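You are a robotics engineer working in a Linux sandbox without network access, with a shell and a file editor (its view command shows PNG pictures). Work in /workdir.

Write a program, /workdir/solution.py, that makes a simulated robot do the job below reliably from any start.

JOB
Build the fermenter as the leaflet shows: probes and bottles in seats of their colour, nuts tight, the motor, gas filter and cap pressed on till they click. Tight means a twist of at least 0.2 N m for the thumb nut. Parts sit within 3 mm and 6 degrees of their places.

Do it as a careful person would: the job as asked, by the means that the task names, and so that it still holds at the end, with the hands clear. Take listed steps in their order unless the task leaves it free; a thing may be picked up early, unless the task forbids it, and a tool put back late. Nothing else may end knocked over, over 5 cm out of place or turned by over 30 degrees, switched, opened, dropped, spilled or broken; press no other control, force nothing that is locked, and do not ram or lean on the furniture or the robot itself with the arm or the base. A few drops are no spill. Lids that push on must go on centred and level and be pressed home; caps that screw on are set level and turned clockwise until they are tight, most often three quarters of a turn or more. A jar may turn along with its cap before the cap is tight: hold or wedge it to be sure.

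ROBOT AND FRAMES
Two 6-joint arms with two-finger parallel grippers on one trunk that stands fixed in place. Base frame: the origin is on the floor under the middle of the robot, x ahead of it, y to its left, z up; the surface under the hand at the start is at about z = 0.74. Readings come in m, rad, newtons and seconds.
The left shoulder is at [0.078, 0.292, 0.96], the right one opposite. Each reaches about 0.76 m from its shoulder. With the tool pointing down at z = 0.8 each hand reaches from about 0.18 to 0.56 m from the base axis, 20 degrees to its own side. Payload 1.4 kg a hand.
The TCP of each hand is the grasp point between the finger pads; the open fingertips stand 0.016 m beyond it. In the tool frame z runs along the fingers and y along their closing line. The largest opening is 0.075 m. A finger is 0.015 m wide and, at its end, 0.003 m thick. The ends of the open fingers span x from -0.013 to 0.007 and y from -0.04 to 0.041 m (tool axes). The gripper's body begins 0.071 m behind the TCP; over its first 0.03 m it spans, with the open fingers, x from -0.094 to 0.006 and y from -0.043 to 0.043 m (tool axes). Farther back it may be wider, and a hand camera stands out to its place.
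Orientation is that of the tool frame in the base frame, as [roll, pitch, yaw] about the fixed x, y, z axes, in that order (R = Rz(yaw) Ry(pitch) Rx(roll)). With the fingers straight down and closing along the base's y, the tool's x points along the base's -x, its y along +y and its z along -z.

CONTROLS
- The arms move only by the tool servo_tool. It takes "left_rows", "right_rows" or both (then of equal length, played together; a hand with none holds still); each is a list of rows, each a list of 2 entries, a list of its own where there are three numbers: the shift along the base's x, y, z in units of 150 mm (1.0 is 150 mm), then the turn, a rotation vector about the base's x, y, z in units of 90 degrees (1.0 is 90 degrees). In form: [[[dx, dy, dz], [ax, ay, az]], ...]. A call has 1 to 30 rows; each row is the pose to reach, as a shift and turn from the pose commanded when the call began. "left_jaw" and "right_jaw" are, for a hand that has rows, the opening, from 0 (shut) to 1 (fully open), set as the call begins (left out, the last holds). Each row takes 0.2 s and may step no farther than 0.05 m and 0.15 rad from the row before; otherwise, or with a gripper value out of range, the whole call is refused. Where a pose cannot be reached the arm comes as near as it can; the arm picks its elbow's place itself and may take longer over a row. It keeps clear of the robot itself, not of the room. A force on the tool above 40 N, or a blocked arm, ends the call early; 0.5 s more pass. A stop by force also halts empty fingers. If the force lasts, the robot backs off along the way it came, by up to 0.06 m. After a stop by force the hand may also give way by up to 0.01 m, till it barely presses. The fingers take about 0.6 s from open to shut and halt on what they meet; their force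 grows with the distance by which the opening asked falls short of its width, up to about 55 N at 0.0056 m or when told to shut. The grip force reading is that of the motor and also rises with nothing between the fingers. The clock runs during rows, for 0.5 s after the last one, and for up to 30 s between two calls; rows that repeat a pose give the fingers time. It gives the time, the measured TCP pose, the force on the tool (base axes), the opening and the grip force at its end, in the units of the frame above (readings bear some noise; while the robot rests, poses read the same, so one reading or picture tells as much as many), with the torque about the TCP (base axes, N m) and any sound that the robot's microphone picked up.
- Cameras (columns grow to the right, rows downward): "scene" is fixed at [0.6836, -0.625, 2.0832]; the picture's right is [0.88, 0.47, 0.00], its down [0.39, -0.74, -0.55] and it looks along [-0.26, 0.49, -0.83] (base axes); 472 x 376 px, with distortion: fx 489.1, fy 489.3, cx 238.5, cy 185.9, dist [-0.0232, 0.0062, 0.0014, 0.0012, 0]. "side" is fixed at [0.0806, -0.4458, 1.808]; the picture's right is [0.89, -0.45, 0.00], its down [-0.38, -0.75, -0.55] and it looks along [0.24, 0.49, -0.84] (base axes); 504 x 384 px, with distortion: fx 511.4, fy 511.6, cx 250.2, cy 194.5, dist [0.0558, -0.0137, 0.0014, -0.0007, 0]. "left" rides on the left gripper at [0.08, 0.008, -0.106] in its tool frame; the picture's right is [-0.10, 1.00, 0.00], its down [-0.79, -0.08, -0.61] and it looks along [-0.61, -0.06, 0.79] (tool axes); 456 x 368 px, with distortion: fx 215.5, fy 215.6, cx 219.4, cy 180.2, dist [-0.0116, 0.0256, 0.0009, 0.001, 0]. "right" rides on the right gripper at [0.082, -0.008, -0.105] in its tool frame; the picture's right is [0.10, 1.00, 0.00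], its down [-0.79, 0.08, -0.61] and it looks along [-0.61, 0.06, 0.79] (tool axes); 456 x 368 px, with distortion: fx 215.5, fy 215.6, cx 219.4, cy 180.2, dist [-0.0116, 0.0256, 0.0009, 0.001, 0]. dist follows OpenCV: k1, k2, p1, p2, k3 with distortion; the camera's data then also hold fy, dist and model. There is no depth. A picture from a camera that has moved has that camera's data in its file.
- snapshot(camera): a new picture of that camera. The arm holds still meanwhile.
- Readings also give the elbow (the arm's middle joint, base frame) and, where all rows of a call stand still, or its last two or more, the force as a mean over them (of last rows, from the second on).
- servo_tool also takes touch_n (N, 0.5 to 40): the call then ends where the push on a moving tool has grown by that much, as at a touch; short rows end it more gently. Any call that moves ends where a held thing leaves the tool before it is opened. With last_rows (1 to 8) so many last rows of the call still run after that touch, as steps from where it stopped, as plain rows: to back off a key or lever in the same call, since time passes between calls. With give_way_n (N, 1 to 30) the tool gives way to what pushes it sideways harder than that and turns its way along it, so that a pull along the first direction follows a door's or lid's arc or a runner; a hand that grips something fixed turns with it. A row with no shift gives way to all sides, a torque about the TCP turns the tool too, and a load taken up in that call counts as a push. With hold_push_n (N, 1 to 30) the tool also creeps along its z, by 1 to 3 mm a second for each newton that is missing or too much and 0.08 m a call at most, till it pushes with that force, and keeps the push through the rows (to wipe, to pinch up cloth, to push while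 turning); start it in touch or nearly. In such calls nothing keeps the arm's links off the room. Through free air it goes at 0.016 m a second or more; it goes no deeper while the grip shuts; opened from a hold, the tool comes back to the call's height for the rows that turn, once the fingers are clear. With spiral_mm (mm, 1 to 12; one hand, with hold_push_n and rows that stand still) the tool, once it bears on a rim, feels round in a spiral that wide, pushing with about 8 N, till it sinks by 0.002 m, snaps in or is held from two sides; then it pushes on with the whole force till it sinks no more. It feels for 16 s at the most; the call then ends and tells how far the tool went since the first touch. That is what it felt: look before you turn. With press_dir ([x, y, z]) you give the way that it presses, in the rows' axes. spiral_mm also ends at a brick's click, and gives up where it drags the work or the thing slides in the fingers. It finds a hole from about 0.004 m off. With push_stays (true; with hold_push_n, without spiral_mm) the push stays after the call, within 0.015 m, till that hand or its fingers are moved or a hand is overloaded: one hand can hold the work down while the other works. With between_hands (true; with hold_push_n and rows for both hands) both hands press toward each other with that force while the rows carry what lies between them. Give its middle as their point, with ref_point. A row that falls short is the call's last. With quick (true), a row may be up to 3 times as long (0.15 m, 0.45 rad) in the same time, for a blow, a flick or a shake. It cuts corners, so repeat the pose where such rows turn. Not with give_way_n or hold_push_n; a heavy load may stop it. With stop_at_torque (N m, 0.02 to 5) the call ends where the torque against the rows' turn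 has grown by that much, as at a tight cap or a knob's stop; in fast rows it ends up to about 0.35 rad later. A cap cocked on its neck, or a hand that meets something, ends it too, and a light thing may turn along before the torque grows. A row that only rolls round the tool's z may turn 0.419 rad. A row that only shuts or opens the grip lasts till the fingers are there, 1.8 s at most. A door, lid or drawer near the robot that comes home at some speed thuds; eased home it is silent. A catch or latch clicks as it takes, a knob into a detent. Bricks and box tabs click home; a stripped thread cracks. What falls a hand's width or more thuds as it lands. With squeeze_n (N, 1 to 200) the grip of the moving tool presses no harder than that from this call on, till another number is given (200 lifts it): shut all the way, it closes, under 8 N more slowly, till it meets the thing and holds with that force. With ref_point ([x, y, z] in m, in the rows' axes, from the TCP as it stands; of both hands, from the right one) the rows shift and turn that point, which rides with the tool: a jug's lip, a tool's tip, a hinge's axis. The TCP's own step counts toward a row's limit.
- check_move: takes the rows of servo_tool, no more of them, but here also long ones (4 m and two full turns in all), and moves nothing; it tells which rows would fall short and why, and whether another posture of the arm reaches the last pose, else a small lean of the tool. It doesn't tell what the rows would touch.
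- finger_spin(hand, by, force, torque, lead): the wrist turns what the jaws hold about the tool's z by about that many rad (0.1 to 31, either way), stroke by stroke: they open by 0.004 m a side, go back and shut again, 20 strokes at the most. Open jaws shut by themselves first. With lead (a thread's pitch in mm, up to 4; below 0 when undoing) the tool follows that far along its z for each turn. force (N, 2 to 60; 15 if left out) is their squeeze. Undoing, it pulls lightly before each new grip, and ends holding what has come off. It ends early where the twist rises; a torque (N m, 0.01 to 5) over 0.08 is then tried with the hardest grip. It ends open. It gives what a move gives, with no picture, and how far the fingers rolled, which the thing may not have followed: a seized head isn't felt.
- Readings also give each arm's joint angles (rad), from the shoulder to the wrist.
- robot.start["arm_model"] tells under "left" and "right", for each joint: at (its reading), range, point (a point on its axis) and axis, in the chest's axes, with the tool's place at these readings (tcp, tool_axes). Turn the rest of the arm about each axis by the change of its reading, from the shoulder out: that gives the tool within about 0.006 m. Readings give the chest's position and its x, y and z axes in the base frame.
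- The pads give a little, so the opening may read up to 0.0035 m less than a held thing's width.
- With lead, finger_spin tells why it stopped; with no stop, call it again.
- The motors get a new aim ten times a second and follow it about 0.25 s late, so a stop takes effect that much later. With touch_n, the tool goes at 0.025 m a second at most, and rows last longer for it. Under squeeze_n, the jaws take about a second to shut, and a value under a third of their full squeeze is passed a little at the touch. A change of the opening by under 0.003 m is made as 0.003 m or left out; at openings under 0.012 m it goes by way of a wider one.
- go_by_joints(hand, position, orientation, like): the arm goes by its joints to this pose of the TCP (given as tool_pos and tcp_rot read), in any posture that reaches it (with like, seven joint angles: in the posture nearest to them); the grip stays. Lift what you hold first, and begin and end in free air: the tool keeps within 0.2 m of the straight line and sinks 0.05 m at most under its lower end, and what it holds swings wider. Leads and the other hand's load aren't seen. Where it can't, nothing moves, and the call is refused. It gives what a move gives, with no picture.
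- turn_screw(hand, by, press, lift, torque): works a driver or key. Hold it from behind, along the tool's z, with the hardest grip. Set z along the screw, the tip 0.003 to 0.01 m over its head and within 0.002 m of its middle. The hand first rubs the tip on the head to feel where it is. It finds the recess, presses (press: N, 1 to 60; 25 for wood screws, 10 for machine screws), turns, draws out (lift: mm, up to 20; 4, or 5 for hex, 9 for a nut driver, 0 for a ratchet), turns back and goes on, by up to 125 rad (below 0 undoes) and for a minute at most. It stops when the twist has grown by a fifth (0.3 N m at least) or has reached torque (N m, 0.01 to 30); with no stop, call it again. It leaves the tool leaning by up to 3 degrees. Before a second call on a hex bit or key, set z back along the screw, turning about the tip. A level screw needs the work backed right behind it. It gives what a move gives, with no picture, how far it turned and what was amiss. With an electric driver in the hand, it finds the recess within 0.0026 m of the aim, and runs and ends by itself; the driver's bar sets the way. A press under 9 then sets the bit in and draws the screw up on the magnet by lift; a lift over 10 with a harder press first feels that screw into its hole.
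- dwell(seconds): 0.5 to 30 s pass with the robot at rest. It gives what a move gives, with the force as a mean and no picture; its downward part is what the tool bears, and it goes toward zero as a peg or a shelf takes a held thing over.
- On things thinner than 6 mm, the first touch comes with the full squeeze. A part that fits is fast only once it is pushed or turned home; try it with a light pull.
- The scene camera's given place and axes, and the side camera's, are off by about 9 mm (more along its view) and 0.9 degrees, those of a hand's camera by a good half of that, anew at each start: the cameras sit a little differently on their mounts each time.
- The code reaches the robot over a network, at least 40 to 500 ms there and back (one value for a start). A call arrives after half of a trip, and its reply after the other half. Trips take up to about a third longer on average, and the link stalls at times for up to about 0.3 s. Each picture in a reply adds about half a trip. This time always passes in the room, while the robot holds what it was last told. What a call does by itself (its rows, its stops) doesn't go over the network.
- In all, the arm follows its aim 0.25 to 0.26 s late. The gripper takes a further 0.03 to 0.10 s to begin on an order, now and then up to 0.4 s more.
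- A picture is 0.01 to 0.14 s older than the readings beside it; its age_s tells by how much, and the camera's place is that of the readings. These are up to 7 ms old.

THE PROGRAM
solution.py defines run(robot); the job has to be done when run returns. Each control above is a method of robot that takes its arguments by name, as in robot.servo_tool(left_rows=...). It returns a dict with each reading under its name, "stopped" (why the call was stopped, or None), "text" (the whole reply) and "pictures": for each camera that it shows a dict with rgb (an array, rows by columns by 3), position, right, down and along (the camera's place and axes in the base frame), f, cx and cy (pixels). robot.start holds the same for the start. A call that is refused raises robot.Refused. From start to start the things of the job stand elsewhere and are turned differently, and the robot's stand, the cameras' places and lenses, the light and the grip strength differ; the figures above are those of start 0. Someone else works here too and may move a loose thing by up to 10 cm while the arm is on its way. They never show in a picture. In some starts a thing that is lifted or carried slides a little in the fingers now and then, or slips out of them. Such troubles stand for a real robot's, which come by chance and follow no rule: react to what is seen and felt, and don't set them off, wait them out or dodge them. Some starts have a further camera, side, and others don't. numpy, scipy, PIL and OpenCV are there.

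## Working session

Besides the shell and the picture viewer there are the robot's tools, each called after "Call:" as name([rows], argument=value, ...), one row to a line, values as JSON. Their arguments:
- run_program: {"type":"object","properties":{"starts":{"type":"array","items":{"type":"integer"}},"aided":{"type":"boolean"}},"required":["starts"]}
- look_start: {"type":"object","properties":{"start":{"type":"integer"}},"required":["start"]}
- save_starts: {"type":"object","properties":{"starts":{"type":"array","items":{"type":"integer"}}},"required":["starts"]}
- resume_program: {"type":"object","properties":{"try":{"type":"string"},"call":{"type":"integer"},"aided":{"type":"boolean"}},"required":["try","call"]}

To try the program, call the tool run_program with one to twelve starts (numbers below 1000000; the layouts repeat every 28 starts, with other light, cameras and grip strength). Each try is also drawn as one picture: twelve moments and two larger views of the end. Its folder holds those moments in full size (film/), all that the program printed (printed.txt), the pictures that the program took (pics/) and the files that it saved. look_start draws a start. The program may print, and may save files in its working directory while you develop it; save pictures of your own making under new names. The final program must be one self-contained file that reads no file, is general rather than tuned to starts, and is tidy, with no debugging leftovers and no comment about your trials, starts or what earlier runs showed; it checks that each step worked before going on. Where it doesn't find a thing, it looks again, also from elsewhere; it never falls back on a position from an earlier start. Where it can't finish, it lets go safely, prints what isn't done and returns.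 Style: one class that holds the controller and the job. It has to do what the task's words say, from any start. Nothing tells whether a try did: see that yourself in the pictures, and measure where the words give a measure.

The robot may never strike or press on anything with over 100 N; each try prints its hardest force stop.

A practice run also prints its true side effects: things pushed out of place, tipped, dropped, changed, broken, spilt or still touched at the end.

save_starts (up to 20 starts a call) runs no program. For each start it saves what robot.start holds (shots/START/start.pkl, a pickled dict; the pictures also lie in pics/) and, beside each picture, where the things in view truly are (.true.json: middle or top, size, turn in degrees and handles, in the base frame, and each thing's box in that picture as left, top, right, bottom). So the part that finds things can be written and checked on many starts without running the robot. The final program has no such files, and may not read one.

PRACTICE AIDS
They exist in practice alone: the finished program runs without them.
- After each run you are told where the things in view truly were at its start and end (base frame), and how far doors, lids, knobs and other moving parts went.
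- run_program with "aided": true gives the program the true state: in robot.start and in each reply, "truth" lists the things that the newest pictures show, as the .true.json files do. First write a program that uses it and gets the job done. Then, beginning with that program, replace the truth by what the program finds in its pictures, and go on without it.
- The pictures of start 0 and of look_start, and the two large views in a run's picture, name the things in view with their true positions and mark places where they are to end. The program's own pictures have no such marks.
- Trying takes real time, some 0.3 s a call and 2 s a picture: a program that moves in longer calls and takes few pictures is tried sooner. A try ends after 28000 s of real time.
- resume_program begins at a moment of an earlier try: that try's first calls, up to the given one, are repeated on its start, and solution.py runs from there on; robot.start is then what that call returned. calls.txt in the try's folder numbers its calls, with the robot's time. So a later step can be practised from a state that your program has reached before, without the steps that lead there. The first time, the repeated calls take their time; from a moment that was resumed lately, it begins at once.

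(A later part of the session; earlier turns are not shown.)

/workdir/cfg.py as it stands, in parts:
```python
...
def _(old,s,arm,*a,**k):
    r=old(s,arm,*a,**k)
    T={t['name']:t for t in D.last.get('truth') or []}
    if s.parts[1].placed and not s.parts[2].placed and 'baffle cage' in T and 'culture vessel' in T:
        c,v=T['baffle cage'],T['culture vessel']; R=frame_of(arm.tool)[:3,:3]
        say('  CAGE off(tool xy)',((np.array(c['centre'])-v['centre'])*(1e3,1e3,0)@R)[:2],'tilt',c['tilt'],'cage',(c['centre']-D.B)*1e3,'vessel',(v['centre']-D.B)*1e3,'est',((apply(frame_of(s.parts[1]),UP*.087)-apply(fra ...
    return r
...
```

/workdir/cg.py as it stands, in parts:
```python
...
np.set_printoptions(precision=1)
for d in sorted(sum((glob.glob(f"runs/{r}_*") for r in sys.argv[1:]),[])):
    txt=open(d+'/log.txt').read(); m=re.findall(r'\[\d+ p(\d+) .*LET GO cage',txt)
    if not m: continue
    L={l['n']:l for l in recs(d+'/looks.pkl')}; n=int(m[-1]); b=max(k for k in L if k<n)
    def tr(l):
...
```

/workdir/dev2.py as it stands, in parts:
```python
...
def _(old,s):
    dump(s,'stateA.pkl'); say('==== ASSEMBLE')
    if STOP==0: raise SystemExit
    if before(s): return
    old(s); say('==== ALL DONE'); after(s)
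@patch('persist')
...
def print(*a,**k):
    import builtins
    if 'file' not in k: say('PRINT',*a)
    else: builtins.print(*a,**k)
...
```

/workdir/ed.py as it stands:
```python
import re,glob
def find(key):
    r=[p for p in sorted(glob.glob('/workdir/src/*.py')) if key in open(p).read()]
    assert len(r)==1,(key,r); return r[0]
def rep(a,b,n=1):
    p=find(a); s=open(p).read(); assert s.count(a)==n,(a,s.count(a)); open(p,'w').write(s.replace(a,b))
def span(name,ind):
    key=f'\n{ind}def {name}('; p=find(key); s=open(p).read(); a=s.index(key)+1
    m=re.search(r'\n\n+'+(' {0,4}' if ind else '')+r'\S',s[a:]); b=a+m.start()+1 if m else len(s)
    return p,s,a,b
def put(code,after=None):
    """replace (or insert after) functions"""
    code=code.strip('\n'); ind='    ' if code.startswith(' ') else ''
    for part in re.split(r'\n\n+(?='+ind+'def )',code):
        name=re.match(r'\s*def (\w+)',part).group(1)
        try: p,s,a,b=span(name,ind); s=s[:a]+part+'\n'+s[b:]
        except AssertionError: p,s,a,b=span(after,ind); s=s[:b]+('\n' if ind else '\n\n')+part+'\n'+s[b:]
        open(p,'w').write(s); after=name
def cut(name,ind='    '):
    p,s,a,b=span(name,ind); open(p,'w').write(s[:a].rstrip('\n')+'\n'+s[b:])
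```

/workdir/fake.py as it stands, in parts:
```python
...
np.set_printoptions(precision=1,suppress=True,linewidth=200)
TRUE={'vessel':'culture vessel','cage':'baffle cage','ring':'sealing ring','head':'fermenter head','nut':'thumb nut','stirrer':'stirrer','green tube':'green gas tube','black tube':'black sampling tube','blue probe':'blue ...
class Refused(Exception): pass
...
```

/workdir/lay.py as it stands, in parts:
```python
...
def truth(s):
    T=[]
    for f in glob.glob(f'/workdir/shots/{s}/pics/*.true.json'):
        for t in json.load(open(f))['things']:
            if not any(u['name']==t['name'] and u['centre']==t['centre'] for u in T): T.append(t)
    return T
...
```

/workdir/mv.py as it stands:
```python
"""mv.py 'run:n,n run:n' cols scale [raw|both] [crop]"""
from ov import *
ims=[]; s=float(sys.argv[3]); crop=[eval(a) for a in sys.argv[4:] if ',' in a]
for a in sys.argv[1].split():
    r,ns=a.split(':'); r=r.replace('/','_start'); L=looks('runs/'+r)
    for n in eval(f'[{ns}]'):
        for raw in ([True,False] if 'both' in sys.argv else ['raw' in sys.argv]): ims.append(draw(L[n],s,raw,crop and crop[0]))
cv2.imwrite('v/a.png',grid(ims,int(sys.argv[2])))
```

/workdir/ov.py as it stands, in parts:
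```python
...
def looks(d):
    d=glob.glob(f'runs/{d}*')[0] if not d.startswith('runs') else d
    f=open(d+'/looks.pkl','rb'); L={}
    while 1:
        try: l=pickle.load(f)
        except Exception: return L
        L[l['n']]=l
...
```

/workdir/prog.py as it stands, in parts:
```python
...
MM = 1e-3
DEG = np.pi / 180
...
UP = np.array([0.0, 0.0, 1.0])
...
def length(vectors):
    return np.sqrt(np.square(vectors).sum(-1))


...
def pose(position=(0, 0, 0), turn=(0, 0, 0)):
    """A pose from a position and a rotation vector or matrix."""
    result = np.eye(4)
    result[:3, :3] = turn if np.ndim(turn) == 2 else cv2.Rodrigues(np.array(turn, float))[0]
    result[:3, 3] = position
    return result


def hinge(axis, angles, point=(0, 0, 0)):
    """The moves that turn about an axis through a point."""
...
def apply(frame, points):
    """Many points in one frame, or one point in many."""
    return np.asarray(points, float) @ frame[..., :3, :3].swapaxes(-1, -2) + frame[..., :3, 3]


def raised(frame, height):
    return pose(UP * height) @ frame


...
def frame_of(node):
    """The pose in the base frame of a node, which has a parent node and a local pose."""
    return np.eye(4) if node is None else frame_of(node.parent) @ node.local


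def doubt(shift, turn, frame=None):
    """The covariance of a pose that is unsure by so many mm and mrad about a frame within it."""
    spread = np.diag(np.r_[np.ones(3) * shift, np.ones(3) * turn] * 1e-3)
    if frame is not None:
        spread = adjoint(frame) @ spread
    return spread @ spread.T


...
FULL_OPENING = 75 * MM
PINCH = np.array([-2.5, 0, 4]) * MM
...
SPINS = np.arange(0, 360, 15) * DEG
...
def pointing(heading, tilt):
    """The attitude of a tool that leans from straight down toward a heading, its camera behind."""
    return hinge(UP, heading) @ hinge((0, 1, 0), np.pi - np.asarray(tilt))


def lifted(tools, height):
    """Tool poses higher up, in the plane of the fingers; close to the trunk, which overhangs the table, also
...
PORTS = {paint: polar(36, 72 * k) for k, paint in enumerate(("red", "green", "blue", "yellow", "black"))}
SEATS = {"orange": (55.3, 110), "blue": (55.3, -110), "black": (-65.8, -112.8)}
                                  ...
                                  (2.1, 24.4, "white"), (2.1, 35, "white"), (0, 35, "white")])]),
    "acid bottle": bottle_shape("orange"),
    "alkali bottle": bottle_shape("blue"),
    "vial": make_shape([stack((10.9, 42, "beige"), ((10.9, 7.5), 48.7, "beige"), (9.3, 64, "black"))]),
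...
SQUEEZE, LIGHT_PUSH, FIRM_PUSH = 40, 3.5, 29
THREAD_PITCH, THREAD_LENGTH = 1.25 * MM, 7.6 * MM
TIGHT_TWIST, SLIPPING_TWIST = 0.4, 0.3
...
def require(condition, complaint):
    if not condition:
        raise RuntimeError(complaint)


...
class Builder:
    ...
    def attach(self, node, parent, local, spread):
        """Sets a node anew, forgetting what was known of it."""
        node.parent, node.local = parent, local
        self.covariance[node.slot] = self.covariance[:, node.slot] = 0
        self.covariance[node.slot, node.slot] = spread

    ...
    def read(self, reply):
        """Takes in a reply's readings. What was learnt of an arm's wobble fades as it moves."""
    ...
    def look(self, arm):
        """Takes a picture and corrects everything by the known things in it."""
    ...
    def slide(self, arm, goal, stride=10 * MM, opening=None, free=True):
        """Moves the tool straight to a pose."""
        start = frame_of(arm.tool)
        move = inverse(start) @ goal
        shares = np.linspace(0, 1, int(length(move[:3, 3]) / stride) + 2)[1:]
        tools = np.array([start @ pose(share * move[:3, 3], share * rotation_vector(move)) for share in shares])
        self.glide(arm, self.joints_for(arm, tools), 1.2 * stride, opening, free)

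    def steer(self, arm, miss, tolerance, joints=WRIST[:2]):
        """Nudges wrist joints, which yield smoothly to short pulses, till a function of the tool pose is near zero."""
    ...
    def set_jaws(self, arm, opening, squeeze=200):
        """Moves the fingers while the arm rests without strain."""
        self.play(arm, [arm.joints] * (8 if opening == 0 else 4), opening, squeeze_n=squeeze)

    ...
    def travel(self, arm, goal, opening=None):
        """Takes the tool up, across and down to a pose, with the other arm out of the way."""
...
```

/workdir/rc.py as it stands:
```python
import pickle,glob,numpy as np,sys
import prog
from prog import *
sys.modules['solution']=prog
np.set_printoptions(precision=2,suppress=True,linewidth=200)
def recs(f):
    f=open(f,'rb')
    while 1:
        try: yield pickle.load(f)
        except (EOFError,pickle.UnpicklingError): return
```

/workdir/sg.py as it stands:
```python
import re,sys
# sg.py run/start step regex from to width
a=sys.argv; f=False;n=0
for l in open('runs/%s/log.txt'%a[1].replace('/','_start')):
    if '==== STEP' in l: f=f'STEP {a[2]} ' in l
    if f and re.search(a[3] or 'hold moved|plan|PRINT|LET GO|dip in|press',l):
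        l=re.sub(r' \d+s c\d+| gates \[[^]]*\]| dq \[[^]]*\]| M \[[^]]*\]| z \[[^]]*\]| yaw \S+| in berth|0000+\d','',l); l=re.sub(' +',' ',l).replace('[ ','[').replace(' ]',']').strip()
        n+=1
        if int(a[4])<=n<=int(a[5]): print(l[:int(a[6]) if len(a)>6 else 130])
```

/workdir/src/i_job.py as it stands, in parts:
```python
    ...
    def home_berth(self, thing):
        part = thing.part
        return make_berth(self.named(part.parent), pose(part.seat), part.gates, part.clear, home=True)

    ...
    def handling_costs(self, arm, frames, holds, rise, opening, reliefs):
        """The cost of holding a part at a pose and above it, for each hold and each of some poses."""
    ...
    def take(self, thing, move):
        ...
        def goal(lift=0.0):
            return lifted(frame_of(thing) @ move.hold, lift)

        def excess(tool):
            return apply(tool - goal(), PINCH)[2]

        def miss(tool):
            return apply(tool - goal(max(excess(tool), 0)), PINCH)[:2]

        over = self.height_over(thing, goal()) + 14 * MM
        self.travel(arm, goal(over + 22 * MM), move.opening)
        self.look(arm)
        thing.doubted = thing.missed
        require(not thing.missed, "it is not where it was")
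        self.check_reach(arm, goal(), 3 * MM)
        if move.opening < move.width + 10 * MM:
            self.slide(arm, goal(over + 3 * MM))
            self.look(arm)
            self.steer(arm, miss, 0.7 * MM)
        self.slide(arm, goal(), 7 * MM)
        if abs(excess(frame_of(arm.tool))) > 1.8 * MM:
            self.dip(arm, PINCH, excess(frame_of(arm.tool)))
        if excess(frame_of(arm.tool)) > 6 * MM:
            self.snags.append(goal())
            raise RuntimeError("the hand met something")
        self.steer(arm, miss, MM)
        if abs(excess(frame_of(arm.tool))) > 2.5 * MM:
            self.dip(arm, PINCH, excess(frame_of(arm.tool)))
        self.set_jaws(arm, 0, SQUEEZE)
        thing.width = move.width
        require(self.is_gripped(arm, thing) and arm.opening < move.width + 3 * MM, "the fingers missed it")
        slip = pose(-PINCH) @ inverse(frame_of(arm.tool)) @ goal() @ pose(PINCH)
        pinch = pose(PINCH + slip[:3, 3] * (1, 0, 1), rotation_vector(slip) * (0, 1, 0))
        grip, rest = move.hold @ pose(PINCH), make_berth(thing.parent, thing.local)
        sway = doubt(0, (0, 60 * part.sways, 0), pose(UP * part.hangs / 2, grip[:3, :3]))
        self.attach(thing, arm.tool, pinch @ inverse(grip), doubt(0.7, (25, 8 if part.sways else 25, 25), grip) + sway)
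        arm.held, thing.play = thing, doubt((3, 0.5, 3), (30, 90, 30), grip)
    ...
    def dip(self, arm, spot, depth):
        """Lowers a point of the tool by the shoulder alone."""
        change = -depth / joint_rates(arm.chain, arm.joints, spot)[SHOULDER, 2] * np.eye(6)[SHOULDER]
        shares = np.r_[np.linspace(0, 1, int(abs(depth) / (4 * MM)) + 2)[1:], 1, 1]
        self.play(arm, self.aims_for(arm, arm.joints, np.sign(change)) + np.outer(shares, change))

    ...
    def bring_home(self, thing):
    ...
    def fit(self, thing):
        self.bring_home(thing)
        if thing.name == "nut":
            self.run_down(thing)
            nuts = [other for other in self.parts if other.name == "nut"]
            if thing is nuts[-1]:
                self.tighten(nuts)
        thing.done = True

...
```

```bash
cd /workdir && ls runs/028_start113/film runs/028_start113/pics | head -30; cat > fin.py <<'E'
"""final offsets of all parts from the last logged truth: fin.py runs"""
from rc import *
from lay import truth
np.set_printoptions(precision=1)
N={'culture vessel':(0,0),'baffle cage':(0,0),'sealing ring':(0,0),'fermenter head':(13.6,0),'stirrer':(0,0),'yellow temperature probe':PORTS['yellow'],'green gas tube':PORTS['green'],'black sampling tube':PORTS['black'],'blue acidity probe':PORTS['blue'],'red condenser':PORTS['red'],'acid bottle':SEATS['orange'],'alkali bottle':SEATS['blue'],'inoculum vial':SEATS['black']}
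R={k:[] for k in N}; names=[]
for d in sorted(sum((glob.glob(f"runs/{r}_*") for r in sys.argv[1:]),[])):
    if 'ALL DONE' not in open(d+'/log.txt').read(): continue
    st=int(d.split('start')[-1]); B=np.array([t for t in truth(st%28) if 'yellow' in t['name']][0]['centre'])+(-.10025,.24835,-.09)
    T={}
    for l in recs(d+'/looks.pkl'):
        for t in l['truth'] or []: T[t['name']]=t
    names.append(d[5:].replace('_start','/'))
    for k in N: R[k].append([*((T[k]['centre']-B)*1e3-(*N[k],0)),T[k]['tilt']])
for k,A in R.items():
    A=np.array(A); m=np.median(A,0); r=length(A[:,:2]-m[:2]); o=np.argsort(-r)[:4]
    print(f'{k[:14]:14} med',m[:3],f'rms {np.sqrt((r[r<10]**2).mean()):.1f}','worst',*[f'{names[i]}:{r[i]:.1f}/t{A[i,3]:.0f}' for i in o],'dz',np.percentile(A[:,2]-m[2],[3,97]),'tilt',np.percentile(A[:,3],[50,90,98]))
E
python fin.py 024 026 028
```

```text
runs/028_start113/film:
00_0s.png
01_44s.png
02_106s.png
03_177s.png
04_259s.png
05_362s.png
06_559s.png
07_775s.png
08_1004s.png
09_1173s.png
10_1369s.png
11_1550s.png

runs/028_start113/pics:
000_left.json
000_left.png
000_right.json
000_right.png
000_scene.json
000_scene.png
000_side.json
000_side.png
006_left.json
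006_left.png
009_left.json
009_left.png
011_left.json
011_left.png
014_left.json
culture vessel med [ 0.3 -0.3 67. ] rms 1.3 worst 024/72:4.5/t0 026/107:2.0/t0 026/94:1.4/t0 028/135:1.4/t0 dz [0. 1.] tilt [0. 0. 0.]
baffle cage    med [ 0.3 -0.3 64. ] rms 2.1 worst 026/94:4.1/t0 028/127:3.6/t0 028/134:3.2/t0 026/101:3.2/t0 dz [0. 0.] tilt [0. 0. 0.]
sealing ring   med [  0.3  -0.3 116. ] rms 1.5 worst 024/72:4.5/t0 026/94:2.2/t0 026/89:2.2/t0 026/110:2.2/t0 dz [0. 0.] tilt [0. 0. 0.]
fermenter head med [ -0.3  -0.3 139. ] rms 1.0 worst 024/72:3.2/t0 026/109:1.4/t0 026/101:1.4/t0 024/75:1.4/t0 dz [0. 0.] tilt [0. 0. 0.]
stirrer        med [ -0.7  -0.3 114. ] rms 1.2 worst 026/107:480.5/t0 026/101:423.5/t0 024/78:336.1/t87 024/72:4.1/t0 dz [-42.   0.] tilt [ 0.   0.  27.8]
yellow tempera med [  0.4  -0.2 116. ] rms 1.0 worst 024/72:3.2/t0 024/67:1.4/t0 028/136:1.4/t0 026/107:1.4/t0 dz [0. 0.] tilt [0. 0. 0.]
green gas tube med [  0.1  -0.6 113. ] rms 0.9 worst 024/72:2.2/t0 026/110:1.4/t0 024/67:1.0/t0 024/57:1.0/t0 dz [0. 0.] tilt [0. 0. 0.]
black sampling med [  0.1  -0.1 109. ] rms 1.0 worst 026/107:939.9/t87 024/72:4.1/t0 026/109:1.4/t0 026/108:1.4/t0 dz [0. 0.] tilt [ 0.   0.  27.8]
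blue acidity p med [  0.4  -0.5 116. ] rms 0.9 worst 024/72:2.2/t0 024/59:1.4/t0 028/118:1.4/t0 024/75:1.4/t0 dz [0. 0.] tilt [0. 0. 0.]
red condenser  med [  0.3  -0.3 172. ] rms 0.9 worst 024/68:228.0/t90 024/72:2.2/t0 028/136:1.4/t0 026/84:1.4/t0 dz [0. 0.] tilt [ 0.   0.  28.8]
acid bottle    med [-0.  -0.3 53. ] rms 0.8 worst 026/101:455.7/t90 024/71:277.4/t90 026/92:1.4/t0 024/68:1.4/t0 dz [-34.3   0. ] tilt [ 0.  0. 90.]
alkali bottle  med [-1.  -0.3 53. ] rms 1.3 worst 024/72:6.1/t0 026/104:1.4/t0 028/134:1.4/t0 024/68:1.4/t0 dz [0. 0.] tilt [0. 0. 0.]
inoculum vial  med [ 0.1 -0.5 47. ] rms 1.5 worst 024/72:6.7/t0 028/136:1.4/t0 028/127:1.4/t0 026/92:1.4/t0 dz [0. 0.] tilt [0. 0. 0.]
```

```bash
cd /workdir && python - <<'E'
from ed import *
put('''
def aside_and_above(tool, goal):
    """How far the fingers are beside their way down to a goal (x, y), and how far above it."""
    excess = apply(tool - goal, PINCH)[2]
    return np.r_[apply(tool - lifted(goal, max(excess, 0)), PINCH)[:2], excess]
''','lifted')
rep('''
        def excess(tool):
            return apply(tool - goal(), PINCH)[2]

        def miss(tool):
            return apply(tool - goal(max(excess(tool), 0)), PINCH)[:2]
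''','')
rep('''            self.steer(arm, miss, 0.7 * MM)
        self.slide(arm, goal(), 7 * MM)
        if abs(excess(frame_of(arm.tool))) > 1.8 * MM:
            self.dip(arm, PINCH, excess(frame_of(arm.tool)))
        if excess(frame_of(arm.tool)) > 6 * MM:
            self.snags.append(goal())
            raise RuntimeError("the hand met something")
        self.steer(arm, miss, MM)
        if abs(excess(frame_of(arm.tool))) > 2.5 * MM:
            self.dip(arm, PINCH, excess(frame_of(arm.tool)))
''','''            self.steer(arm, lambda tool: aside_and_above(tool, goal())[:2], 0.7 * MM)
        self.descend(arm, goal(), MM)
''')
put('''
    def descend(self, arm, goal, tolerance):
        """Takes the open fingers down to a pose, exactly."""
        def excess():
            return aside_and_above(frame_of(arm.tool), goal)[2]

        self.slide(arm, goal, 7 * MM)
        if abs(excess()) > 1.8 * MM:
            self.dip(arm, PINCH, excess())
        if excess() > 6 * MM:
            self.snags.append(goal)
            raise RuntimeError("the hand met something")
        self.steer(arm, lambda tool: aside_and_above(tool, goal)[:2], tolerance)
        if abs(excess()) > 2.5 * MM:
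            self.dip(arm, PINCH, excess())
''','take')
put('''
    def centre(self, cage):
        """Centres the cage, which slid the last bit by itself, by spreading the fingers in it one way and across."""
        berth, reliefs, narrow = self.home_berth(cage), self.reliefs(), SPREAD_IN_CAGE - 18 * MM
        tilts = np.arange(-10, 36, 5)
        holds = pose(UP * (cage.shape.height - 8 * MM)) @ pointing(0, tilts * DEG) @ pose(-PINCH)
        costs = np.array([self.handling_costs(arm, frame_of(berth) @ hinge(UP, SPINS), holds, 45 * MM, narrow, reliefs)
                          for arm in self.arms]) + np.square((tilts[:, None] - 8) / 12)
        pairs = costs.min((0, 1)) + np.roll(costs.min((0, 1)), len(SPINS) // 4)
        require(np.isfinite(pairs.min()), "no hand can reach into it")
        for spin in (pairs.argmin(), pairs.argmin() - len(SPINS) // 4):
            side, tilt = np.unravel_index(costs[..., spin].argmin(), costs.shape[:2])
            arm, hold = self.arms[side], hinge(UP, SPINS[spin]) @ holds[tilt]
            self.travel(arm, raised(frame_of(berth) @ hold, 45 * MM), narrow)
            self.look(arm)
            self.descend(arm, frame_of(berth) @ hold, 0.5 * MM)
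            self.set_jaws(arm, FULL_OPENING, 10)
            spread = arm.opening
            self.set_jaws(arm, narrow)
            self.slide(arm, raised(frame_of(arm.tool), 45 * MM), free=False)
            require(abs(spread - SPREAD_IN_CAGE) < 5.5 * MM, "the fingers do not feel it around them")
        self.attach(cage, berth.parent, berth.local, doubt(0.7, 5))
''')
rep('''        self.bring_home(thing)
''','''        self.bring_home(thing)
        if thing.name == "cage":
            self.centre(thing)
''')
rep('''THREAD_PITCH, THREAD_LENGTH =''','''SPREAD_IN_CAGE = 69 * MM
THREAD_PITCH, THREAD_LENGTH =''')
E
cat src/h_search.py; python sg.py 028/127 2 "." 0 75 170
```

```text
    # ------------------------------------------------------------ finding things

    def best_view(self, arm, spots, wanted, earlier=(), low=0.98):
        """The high pose, unlike some earlier ones, that shows most of the wanted spots, and how well it shows each."""
        count, shoulder = 900, arm.chain.points[0]
        bearing, radius, height, twist, tilt = self.random.uniform((-1.3, 0.2, low, -1.7, -0.3),
                                                                   (1.3, 0.5, low + 0.08, 1.7, 0.6), (count, 5)).T
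        tools = pointing(bearing + twist, tilt) @ hinge((1, 0, 0), self.random.uniform(-0.4, 0.4, count))
        tools[:, :3, 3] = np.c_[shoulder[0] + radius * np.cos(bearing), shoulder[1] + radius * np.sin(bearing), height]
        reliefs = self.reliefs()
        tools = tools[self.awkwardness(arm, tools, FULL_OPENING, reliefs, True) < 2.5]
        shown = visibility(tools @ arm.camera.local, spots, reliefs[..., 0])
        gain = shown @ wanted
        for joints in earlier:
            gain *= np.minimum(length((self.joints_for(arm, tools) - joints) * (1, 1, 1, 1, 2, 1)), 1.5)
        return tools[gain.argmax()], shown[gain.argmax()]

    def inspect(self, thing, unlike=None):
        """Takes a close, slanting look at a thing, from another side than some earlier view."""
        middle, reliefs = apply(frame_of(thing), thing.shape.centre), self.reliefs()
        heading, tilt, roll, distance = self.random.uniform((-2.8, 0.1, -0.5, 0.05), (2.8, 0.9, 0.5, 0.22), (900, 4)).T
        tools = pose(middle) @ pointing(heading, tilt) @ hinge((1, 0, 0), roll)
        tools[:, :3, 3] -= tools[:, :3, 2] * (distance + thing.shape.reach)[:, None]
        cameras, top = tools @ self.arms[0].camera.local, np.r_[middle[:2], heights_at(reliefs[..., 3], middle)]
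        sides, shown = unit(cameras[:, :3, 3] - middle), visibility(cameras, top[None], self.reliefs(thing)[..., 0])
        costs = 25 * distance + 12 * abs(sides[:, 2] - 0.5) - 20 * shown[:, 0]
        if unlike:
            costs -= 6 * length(sides - unit(unlike.camera[:3, 3] - middle))
        costs = costs + [self.awkwardness(arm, tools, FULL_OPENING, reliefs, True) + arm.parked for arm in self.arms]
        require(np.isfinite(costs.min()), "no camera can get near it")
        side, best = np.unravel_index(costs.argmin(), costs.shape)
        self.travel(self.arms[side], tools[best], FULL_OPENING)
        return self.look(self.arms[side])

    def keep(self, view, sought=None):
        """Keeps a view for finding things, tied to the base."""
        view.open, view.anchor = open_table(view, self.scene(view, sought)), inverse(frame_of(self.base)) @ view.camera
        self.views = self.views[-19:] + [view]

    def observe_fingers(self, arm, view):
        fingers, palm = view.hand
        rates, spread = self.spread_in_view(arm, arm.tool, frame_of(arm.tool))
        spread += doubt(0.2, 3)
        fit = fit_shape(view, fingers, frame_of(arm.tool), spread, [(palm, frame_of(arm.tool))])
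        if fit.support > 0.5:
            self.correct(rates, spread, fit)
            view.camera, view.tool = frame_of(arm.camera), inverse(arm.camera.local)

    def calibrate(self, arm):
        """Learns an arm's errors from views of its own fingers and of the base."""
        spots, earlier = np.mgrid[-0.1:0.11:0.04, -0.14:0.15:0.04, 0.05:0.06].reshape(3, -1).T, []
        for _ in range(14):
            middle = frame_of(self.base)[:3, 3] if self.base.known else (0.38, self.random.uniform(0, 0.2), TABLE_Z)
            self.travel(arm, self.best_view(arm, middle + spots, np.ones(len(spots)), earlier)[0], FULL_OPENING)
            view = self.look(arm)
            self.observe_fingers(arm, view)
            if not self.base.known:
                self.keep(view)
                if self.locate(self.base):
                    self.observe(arm, view, self.base)
                self.base.known, self.views = self.base.seen, []
            if self.base.seen:
                self.observe(arm, view, self.trunk)
                self.keep(view)
                earlier.append(arm.joints)
            if len(earlier) == 4:
                return
        raise RuntimeError("the base is not to be seen")

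    def weigh(self, thing, parent, frame, spread):
        """Fits a thing near a pose to the kept views. Returns a sighting, scored by how well they bear it out."""
        given, trust, evidence, count = spread, 0, 0, 0
        for view in sorted(self.views, key=lambda view: remoteness(view, thing.shape, frame)):
            if remoteness(view, thing.shape, frame) > 0.5 or count == (4 if thing.part else 8):
                break
            to_thing = adjoint(inverse(frame))
            unsure = spread + (doubt(1.2, 4) if self.base.known else to_thing @ view.spread @ to_thing.T)
            fit = fit_shape(view, thing.shape, frame, unsure, self.scene(view, thing))
            trust, evidence = trust + fit.support * fit.evidence, evidence + fit.evidence
            count += fit.evidence > 0
            if fit.support > 0.4:
                gain = spread @ inverse(np.eye(6) + fit.information @ unsure)
                frame = frame @ pose(*(gain @ fit.pull).reshape(2, 3))
                spread = spread - 0.8 * gain @ fit.information @ spread
            if count == 2 and trust < 0.1 * evidence:
                break
        return Record(score=trust / (evidence + 4), trust=trust, parent=parent, frame=frame, spread=given)

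    def candidates(self, thing):
        """Poses at which a thing may be, with the node that each rests on and how unsure it is."""
        part = thing.part
        if part and thing.parent and (part.parent == "base" or self.named(part.parent).placed):
            home = self.home_berth(thing)
            yield home.parent, frame_of(home), doubt((2, 2, 4), (40, 40, 0), pose(thing.shape.centre))
        if part and part.hangs and self.rack.known:
            for berth in self.rack_berths(thing):
                yield self.rack, frame_of(berth), doubt((1, 1, 0.3), (15, 15, 0), pose(UP * part.hangs))
        taken, reach = self.reliefs(self.trunk)[..., 0] > TABLE_Z + MM, (5, 5, 0.2) if part else (15, 25, 0)
        if thing is self.leaflet:
            taken[:map_cells(apply(frame_of(self.base), self.base.shape.high))[0]] = True
        for attitude in [np.eye(4)] + (part.lies if part else []):
            lying, sway = abs(attitude[2, 2]) < 0.9, 1.3 / thing.shape.reach
            headings = np.arange(-24, 25, 3) if not part else np.arange(0, 360, 6 if lying or part.keyed else 360)
            turn = (0, sway, max(60, 5 * sway)) if lying else (0, 0, 60 * (len(headings) > 1))
            spread = doubt(reach, turn, inverse(attitude))
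            for frame in likely_places(self.views, thing.shape, attitude, headings * DEG, taken, 5):
                yield self.base if self.base.known else None, frame, spread

    def tumbles(self, thing, frame):
        """The ways in which a thing can rest on a level surface at about a pose, as candidates."""
        middle = apply(frame, thing.shape.centre)
        spot = pose((*middle[:2], LEVELS[LEVELS < max(middle[2] - 4 * MM, TABLE_Z + MM)].max()))
        for attitude in [np.eye(4)] + thing.part.lies:
            lying = abs(attitude[2, 2]) < 0.9
            spread = doubt((3, 3, 0.3), (0, 60 * lying, 200 * lying), inverse(attitude))
            for heading in range(0, 360, 30 if lying else 360):
                yield self.base, spot @ hinge(UP, heading * DEG) @ attitude, spread

    def first_sighting(self, thing):
        """The best sighting of a thing in the rack or on the table, where it stands more likely than it lies."""
        best = Record(score=0, frame=np.eye(4))
        for candidate in self.candidates(thing):
            best = max(best, self.weigh(thing, *candidate), key=lambda seen: seen.score * (4 + is_upright(seen.frame)))
            if best.score > 0.6 and thing is not self.leaflet:
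                break
        return best

    def stray_sighting(self, thing, extent):
        """The best sighting of a thing that may have fallen any way up onto anything. Besides meeting edges
        where it should, it has to explain as many edges and pixels as any other good one does."""
        shape, frame, views = thing.shape, frame_of(thing), self.views[-7:]
        for view in views:
            expect(view, self.scene(view))
        strays = stray_poses(views, shape, [np.eye(4)] + thing.part.lies, self.reliefs()[..., 0],
                             apply(frame, shape.centre), extent, self.random)
        if thing.part.reversible:
            strays = strays @ hinge((1, 0, 0), np.pi * (strays[:, 2, 2] < 0), shape.centre)
        spread = doubt(2, 2 / shape.reach, pose(shape.centre))
        candidates = [(self.base, stray, spread) for stray in strays] + list(self.candidates(thing))
        for place in [frame, *strays[:1]]:
            candidates += self.tumbles(thing, place)
        sightings = [self.weigh(thing, *candidate) for candidate in candidates]
        for sighting, decoy in itertools.product(sightings, thing.decoys):
            sighting.score *= length(apply(sighting.frame, shape.centre) - decoy) > 35 * MM or sighting.score > 0.55
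        best = max(sightings, key=lambda sighting: sighting.score)
        good = [sighting for sighting in sightings if sighting.score > max(0.7 * best.score, 0.3)]
        covers = [np.sum([cover(view, shape, sighting.frame) for view in views], 0) for sighting in good]
        for sighting, (gain, area) in zip(good, covers):
            sighting.score *= np.clip(gain / max(np.max(covers, 0)[0], 0.15 * area, 1), 0, 1) ** 2
            sighting.score *= (sighting.trust / max(other.trust for other in good)) ** 0.4
            sighting.score *= 1.05 if sighting.spread is spread else 1.15
        return max(good, key=lambda sighting: sighting.score, default=best)

    def locate(self, thing, enough=0.42, extent=0.12):
        """Looks for a thing in the kept views; for one that was lost, mainly within an extent of its last place."""
        for view in self.views:
            view.camera = frame_of(self.base) @ view.anchor
        lost = thing.part and thing.parent
        best = self.stray_sighting(thing, extent) if lost else self.first_sighting(thing)
        thing.score, thing.hunch = best.score, best.frame[:3, 3] if best.score > 0.2 else None
        if best.score > enough:
            self.attach(thing, best.parent, inverse(frame_of(best.parent)) @ best.frame,
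                        best.spread * (4 if thing is self.base else 1))
            thing.known, thing.doubted = True, bool(lost) or not is_upright(best.frame)
            thing.play = best.spread if thing.part else None
            for view in self.views:
                view.open = np.minimum(view.open, open_table(view, [(thing.shape, best.frame)]))
        return thing.known

    def locate_all(self, enough):
        for name in SEARCH_ORDER:
            for thing in self.things:
                if thing.name == name and not thing.known:
                    self.locate(thing, enough)

    def survey(self, sought, middle, extent, sharpness, limit):
        """Looks over the table from ever new places, around a point first, until some things are found."""
        (x0, y0), (x1, y1) = WORK_AREA
        spots = np.mgrid[x0:x1:0.025, y0:y1:0.025, TABLE_Z + 0.012:1].reshape(3, -1).T
        wanted = 1 / (1 + length((spots - middle)[:, :2] / extent) ** sharpness)
        for view in self.views:
            wanted *= 1 - 0.6 * visibility(view.camera[None], spots, self.reliefs()[..., 0])[0]
        next_try = 0.45 * wanted.sum()
        for count in range(limit):
            wanted *= heights_at(self.reliefs()[..., 3], spots) < spots[:, 2] + 5 * MM
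            low = 0.89 if count > 10 and count % 2 else 0.98
            offers = [(arm, *self.best_view(arm, spots, wanted, low=low)) for arm in self.arms if not arm.held]
            arm, tool, shown = max(offers, key=lambda offer: offer[2] @ wanted / (1 + offer[0].parked))
            self.travel(arm, tool, FULL_OPENING)
            self.keep(self.look(arm))
            wanted *= 1 - 0.7 * shown
            if len(self.views) > 1 and (wanted.sum() < next_try or count % 5 == 4):
                self.locate_all(max(0.45 - 0.008 * count, 0.36))
                if all(thing.known for thing in sought):
                    return
                for thing in sought:
                    if not thing.known and thing.hunch is not None:
                        wanted[length(spots - thing.hunch).argsort()[:4]] += 0.1 * wanted.sum()
                next_try = 0.55 * wanted.sum()

    def search(self, thing):
        """Looks afresh for a thing, from where it was last known outward, and then closely at how it rests."""
        self.views, view, lost_at = [], None, frame_of(thing if thing.parent else self.base)
        if not thing.known:
            self.survey([thing], lost_at[:3, 3], 0.09 if thing.parent else 1.0, 3.5, 30)
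        if not thing.known:
            thing.decoys = []
            raise RuntimeError("it is nowhere to be seen")
        self.views = self.views[-1:]
        with contextlib.suppress(RuntimeError):
            for _ in range(2):
                view = self.inspect(thing, view)
                self.keep(view, thing)
        self.lose(thing)
        if not (view and self.locate(thing, np.clip(0.86 - thing.score - 0.05 * self.whim, 0.33, 0.42), 15 * MM)):
            thing.decoys.append(apply(frame_of(thing), thing.shape.centre))
            thing.local = inverse(frame_of(self.base)) @ lost_at
            raise RuntimeError("what looked like it is something else")
        thing.doubted = False
[94 p27] ==== STEP 2 ring
[94 p27] plan ring left cost 3.2 [274.3 258.5 760.7] tilt 5 hd -60 0.029 home
[96 p27] cross l [274.3 258.5 795.7] tilt 5 hd -60 err [-0.9 -0. -0.2]
[97 p28] look l base:0.77/18/0.5 ring:0.51/152/0.9
[98 p28] slide err [2.4 -0.9 1.3] op 29.1 F [1.4 -0.5 -0.5]
[99 p28] steer [2.4 -1.] -> [-0.8 0.1] 1
[100 p28] jaws (0,) op 9.5 F [-0.5 0.7 0.2] 37.4
[101 p28] slide err [0.2 -0.3 -0.4] op 9.5 F [0.7 0.3 -1.2]
[102 p29] look l base:0.74/8/0.1 ring:0.58/138/1.1
[102 p29] hold moved [0.1 0.2 0.2][12.6 -5.3 7.8] TRUE [-90.8 227.7 39.] tilt 1 est [-90.5 227.8 38.6]
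[103 p29] cross l [371. 42.4 895.2] tilt 5 hd -45 err [-1. 0.9 -3.8]
[104 p30] look l base:0.49/392/1.0 rack:0.82/17/0.3 vessel:0.51/57/0.7 cage:0.37/89/0.8 ring:0.65/136/0.7 stirre:0.63/21/1.7 acid b:0.60/27/1.5 vial:0.69/27/0.2
[104 p30] hold moved [0. 0.1 0.4][3.9 10.4 1.4] TRUE [-1.7 0.7 136.] tilt 3 est [-2.3 2.6 137.8]
[105 p30] dip [0.1 -4. 14.4] axis [46.3 -2.3] want 5.8 op 9.0 F [-0.8 1.3 0.]
[108 p30] steer [-1.6 -4.4] -> [-0.3 -0.] 3
[109 p31] look l base:0.49/395/0.7 rack:0.81/17/0.1 vessel:0.32/57/0.4 cage:0.37/92/0.3 ring:0.73/119/0.5 stirre:0.59/25/0.2 acid b:0.63/31/0.4 vial:0.66/22/0.2
[109 p31] hold moved [-0. 0. 0.2][0.2 5.5 -0.] TRUE [1.3 2.7 130.] tilt 3 est [1.1 4.5 132.5]
[112 p31] steer [-0.4 0.8] -> [-0.1 0.] 3
[113 p31] dip [1.5 -0.5 3.5] axis [62.9 -8.4] want 12.8 op 9.0 F [-1.5 0.3 0.5]
[114 p31] slide err [0.9 -2.7 4.9] op 9.0 F [-1.5 -0.2 0.6]
[116 p31] press (3.5,) False [2.6 -0.2 4.4] axis [-12.6 -11.2] op 9.0 F [-0.2 -0.7 3.9]
[117 p31] slide err [-1.5 -0.4 -1.1] op 9.0 F [-0.4 0.4 -0.9]
[118 p31] dip [0.3 -1.8 15.7] axis [5. 1.8] want 4.9 op 9.0 F [-2.2 2.4 -0.6]
[119 p31] steer [-2.7 -2.6] -> [0.6 -0.1] 1
[120 p32] look l base:0.49/402/0.7 rack:0.68/25/0.1 vessel:0.46/51/0.2 cage:0.40/95/0.1 ring:0.73/134/2.2 stirre:0.64/18/0.1 green :0.58/4/0.2 acid b:0.58/19/0.2 vial:0.7
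[120 p32] hold moved [-0. 0.1 0.7][33. 4.3 -3.4] TRUE [2.3 1.7 132.] tilt 3 est [1.7 3.5 133.]
[121 p32] steer [0.3 0.1] -> [0.3 0.1] 1
[122 p32] dip [1.5 0.5 5.9] axis [7.9 34.3] want 12.9 op 9.0 F [-1.2 1.9 2.9]
[123 p32] slide err [-2.3 1.8 -1.6] op 9.0 F [-1.9 0.3 -1.1]
[124 p32] dip [-3. -1.4 14.9] axis [18.9 4.2] want 4.3 op 9.0 F [-0.9 2. 0.2]
[126 p32] steer [-4.5 -2.2] -> [0.1 -0.2] 2
[127 p32] dip [-0.4 0.2 7.8] axis [20. 2.3] want 13.6 op 9.0 F [-2.5 1.5 2.7]
[128 p32] slide err [0.1 0.1 -0.1] op 9.0 F [1.8 -1.9 -0.4]
[129 p32] dip [-1.6 -0.8 12.6] axis [16.1 4.1] want 5.0 op 9.0 F [-1.8 2.1 -0.2]
[131 p32] steer [-2.7 -0.3] -> [0.9 -0.] 2
[132 p33] look l base:0.50/400/0.4 rack:0.70/26/0.1 vessel:0.49/50/0.2 cage:0.39/99/0.5 ring:0.67/136/0.9 stirre:0.62/19/0.0 green :0.55/3/0.1 acid b:0.56/21/0.1 vial:0.6
[132 p33] hold moved [0. 0.1 -0.][6.8 -2. -0.3] TRUE [0.3 2.7 132.] tilt 3 est [-0.1 4. 132.7]
[137 p33] steer [1.4 -0.1] -> [0.4 0.1] 5
[138 p33] dip [0.6 -0.6 8.5] axis [31.6 11.5] want 12.9 op 9.0 F [-3.2 3.6 3.5]
[139 p33] dip [2.8 -0.2 16.7] axis [10.8 3.2] want -8.5 op 9.0 F [1.7 -0.5 -1.]
[142 p33] steer [-0.2 -1.5] -> [-0.1 0.] 3
[143 p33] dip [-0. 0.7 7.7] axis [34.1 3.6] want 15.0 op 9.0 F [-3.1 2.2 3.1]
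[144 p33] slide err [0.2 -1.2 -2.3] op 9.0 F [0. -0.7 -1.3]
[145 p33] dip [1.5 -1. 15.3] axis [6. 2.1] want 3.0 op 9.0 F [-1.5 1.5 -0.2]
[149 p33] steer [0.7 -1.2] -> [0.1 0.] 4
[150 p33] dip [-1.1 -0.1 7.4] axis [26.7 1.3] want 14.3 op 9.0 F [-2. 1.5 2.]
[151 p33] slide err [-1.2 0.2 -1.5] op 9.0 F [0.4 -0.6 0.]
[152 p33] dip [-1. -1.7 15.7] axis [11.8 3.6] want 4.1 op 9.0 F [-1.2 0.9 -0.8]
[153 p33] steer [-4.3 -1.5] -> [0.9 0.4] 1
[154 p34] look l base:0.51/392/0.5 rack:0.63/31/0.1 vessel:0.58/63/0.3 cage:0.36/103/0.3 ring:0.69/135/2.1 stirre:0.58/17/0.1 green :0.55/3/0.1 acid b:0.55/19/0.1 vial:0.
[154 p34] hold moved [0.2 0.2 -0.4][19.5 -20.2 -2.1] TRUE [2.3 1.7 135.] tilt 4 est [1.3 3.8 136.2]
[157 p34] steer [0.5 0.7] -> [-0. 0.] 3
[158 p34] dip [1.5 -0.4 6.6] axis [-13. 24.6] want 16.4 op 9.0 F [-1. 1.5 2.]
[159 p34] slide err [-0. 1.3 -2.2] op 9.0 F [0.5 -0.4 -0.5]
[160 p34] dip [-1.1 0.3 14.6] axis [16.3 2.] want 3.7 op 9.0 F [-1.4 1. -1.]
[164 p34] steer [-2.8 -1.4] -> [0.2 0.1] 4
[165 p34] dip [0.5 1.7 6.9] axis [25.9 2.5] want 13.5 op 9.0 F [-1.8 1.6 2.]
[166 p34] slide err [1.4 -0.6 -1.9] op 8.7 F [1.4 -0.4 -1.6]
[167 p34] dip [1.3 0.3 15.3] axis [3.6 2.3] want 4.1 op 9.0 F [-0.4 0.5 1.4]
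[169 p34] steer [-0.1 1.1] -> [0.2 -0.1] 2
[170 p34] dip [0. -1.4 9.1] axis [22. 16.8] want 15.0 op 9.0 F [-3.5 3.1 3.8]
[171 p34] dip [2.3 -0.9 17.4] axis [2. 9.1] want -8.5 op 9.0 F [1.7 -1.5 -1.1]
[172 p34] steer [-1.2 -1.9] -> [1.1 -0.6] 1
[173 p35] look l base:0.51/391/0.8 rack:0.66/35/0.1 vessel:0.59/64/0.3 cage:0.40/99/0.2 ring:0.68/135/1.1 stirre:0.60/17/0.1 green :0.61/3/0.1 acid b:0.61/20/0.1 vial:0.7
[173 p35] hold moved [0.1 0. 0.1][8.2 -4.2 -1.1] TRUE [2.3 1.7 135.] tilt 4 est [1.9 3.8 136.5]
[175 p35] steer [1. 0.] -> [0.3 0.2] 2
[176 p35] dip [1.4 0.5 7.1] axis [14.1 17.] want 16.3 op 9.0 F [-2.5 1.3 1.5]
[177 p35] slide err [-1.5 2.2 -1.6] op 9.0 F [-0.2 0.2 -1.1]
[178 p35] dip [-2.3 -0.8 15.5] axis [14.4 5.8] want 4.3 op 9.0 F [0. 0.9 -0.6]
[182 p35] steer [-2.9 -1.9] -> [-0.1 0.] 4
[183 p35] dip [-1.4 0.7 9.3] axis [23. 3.8] want 14.1 op 9.0 F [-3.9 3.1 3.]
[184 p35] dip [0.8 1.1 17.6] axis [3.1 -3.8] want -8.5 op 9.0 F [1.2 -1. -1.4]
[187 p35] steer [-2. 2.2] -> [0.2 0.2] 3
[188 p35] dip [0.5 -1.5 9.4] axis [20.9 17.4] want 16.7 op 9.0 F [-3.4 3.2 3.2]
[188 p35] PRINT ring: it would not go in
```

```bash
cd /workdir && python sg.py 028/127 2 "PRINT|plan|LET GO|RECOV|press|hold|cross" 0 75 150 | tail -32; python mv.py "028/127:29,31,33,35" 2 2
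```

```text
[102 p29] hold moved [0.1 0.2 0.2][12.6 -5.3 7.8] TRUE [-90.8 227.7 39.] tilt 1 est [-90.5 227.8 38.6]
[103 p29] cross l [371. 42.4 895.2] tilt 5 hd -45 err [-1. 0.9 -3.8]
[104 p30] hold moved [0. 0.1 0.4][3.9 10.4 1.4] TRUE [-1.7 0.7 136.] tilt 3 est [-2.3 2.6 137.8]
[109 p31] hold moved [-0. 0. 0.2][0.2 5.5 -0.] TRUE [1.3 2.7 130.] tilt 3 est [1.1 4.5 132.5]
[116 p31] press (3.5,) False [2.6 -0.2 4.4] axis [-12.6 -11.2] op 9.0 F [-0.2 -0.7 3.9]
[120 p32] hold moved [-0. 0.1 0.7][33. 4.3 -3.4] TRUE [2.3 1.7 132.] tilt 3 est [1.7 3.5 133.]
[132 p33] hold moved [0. 0.1 -0.][6.8 -2. -0.3] TRUE [0.3 2.7 132.] tilt 3 est [-0.1 4. 132.7]
[154 p34] hold moved [0.2 0.2 -0.4][19.5 -20.2 -2.1] TRUE [2.3 1.7 135.] tilt 4 est [1.3 3.8 136.2]
[173 p35] hold moved [0.1 0. 0.1][8.2 -4.2 -1.1] TRUE [2.3 1.7 135.] tilt 4 est [1.9 3.8 136.5]
[188 p35] PRINT ring: it would not go in
[189 p36] RECOVERED True TRUE [-1.7 3.7 128.] tilt 3 est [-2.4 5.3 129.5]
[189 p36] plan ring left cost 3.0 held None home
[191 p36] cross l [385.8 23.5 897.4] tilt 8 hd -74 err [-5.7 6.6 3.2]
[194 p38] hold moved [-0.9 0.8 0.3][137.5 81.4 -7.4] TRUE [-1.7 5.7 152.] tilt 9 est [-2.1 7.3 153.2]
[197 p39] hold moved [-0.1 -0. 0.2][1.5 -0.9 -0.9] TRUE [0.3 4.7 132.] tilt 2 est [0.1 6.5 134.]
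[203 p40] hold moved [0. 0. 0.][1.5 -1.5 0.2] TRUE [1.3 2.7 133.] tilt 3 est [1.2 4.5 134.7]
[215 p41] hold moved [0. 0. 0.][1.1 -1.5 0.2] TRUE [1.3 3.7 134.] tilt 3 est [1.6 5.1 135.8]
[237 p42] hold moved [0. 0. -0.][1.1 -1.9 0.3] TRUE [2.3 3.7 135.] tilt 4 est [2.2 4.6 136.5]
[254 p43] hold moved [0. 0. 0.][1.4 -1.7 0.3] TRUE [4.3 2.7 134.] tilt 4 est [4.5 3.9 135.5]
[268 p43] PRINT ring: it would not go in
[271 p44] cross l [490.1 257.1 787.2] tilt 15 hd -70 err [-3.6 2.2 -3.3]
[276 p45] press (1.5,) False [-0.4 -0.8 0.9] axis [6.6 1.4] op 9.0 F [-0.9 -0.2 0.8]
[279 p46] LET GO ring True [-0.4 -0.6 -0.2] axis [-2.9 0.2] TRUE [106.3 235.7 8.] tilt 0 est [107. 236.8 7.8]
[279 p46] RECOVERED True TRUE [106.3 235.7 8.] tilt 0 est [107. 236.8 7.8]
[279 p46] plan ring left cost 3.2 [384.9 220.4 760.6] tilt 5 hd -71 0.029 home
[280 p46] cross l [384.9 220.4 795.8] tilt 5 hd -71 err [-0.7 1.9 -0.2]
[288 p48] hold moved [-0.1 -0.5 -0.4][1.3 -5.5 7.] TRUE [105.3 234.7 39.] tilt 0 est [105.6 235.8 38.8]
[290 p48] cross l [345.7 -49. 899.9] tilt 4 hd 15 err [0.6 0.5 3.6]
[291 p49] hold moved [-0. -0. -0.1][-2.1 -1.6 0.6] TRUE [2.3 7.7 145.] tilt 3 est [2.2 7.8 146.3]
[295 p50] hold moved [-0. -0. -0.][-0.5 0.9 0.7] TRUE [5.3 2.7 127.] tilt 4 est [4.9 3.3 127.7]
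[305 p50] press (3.5,) False [0.5 -0.3 0.5] axis [-7.2 3.] op 9.0 F [0. -0.2 0.9]
[308 p51] LET GO ring True [0.2 0.5 -0.7] axis [-10.7 -20.6] TRUE [1.3 0.7 116.] tilt 0 est [0.5 0.4 117.4]
```

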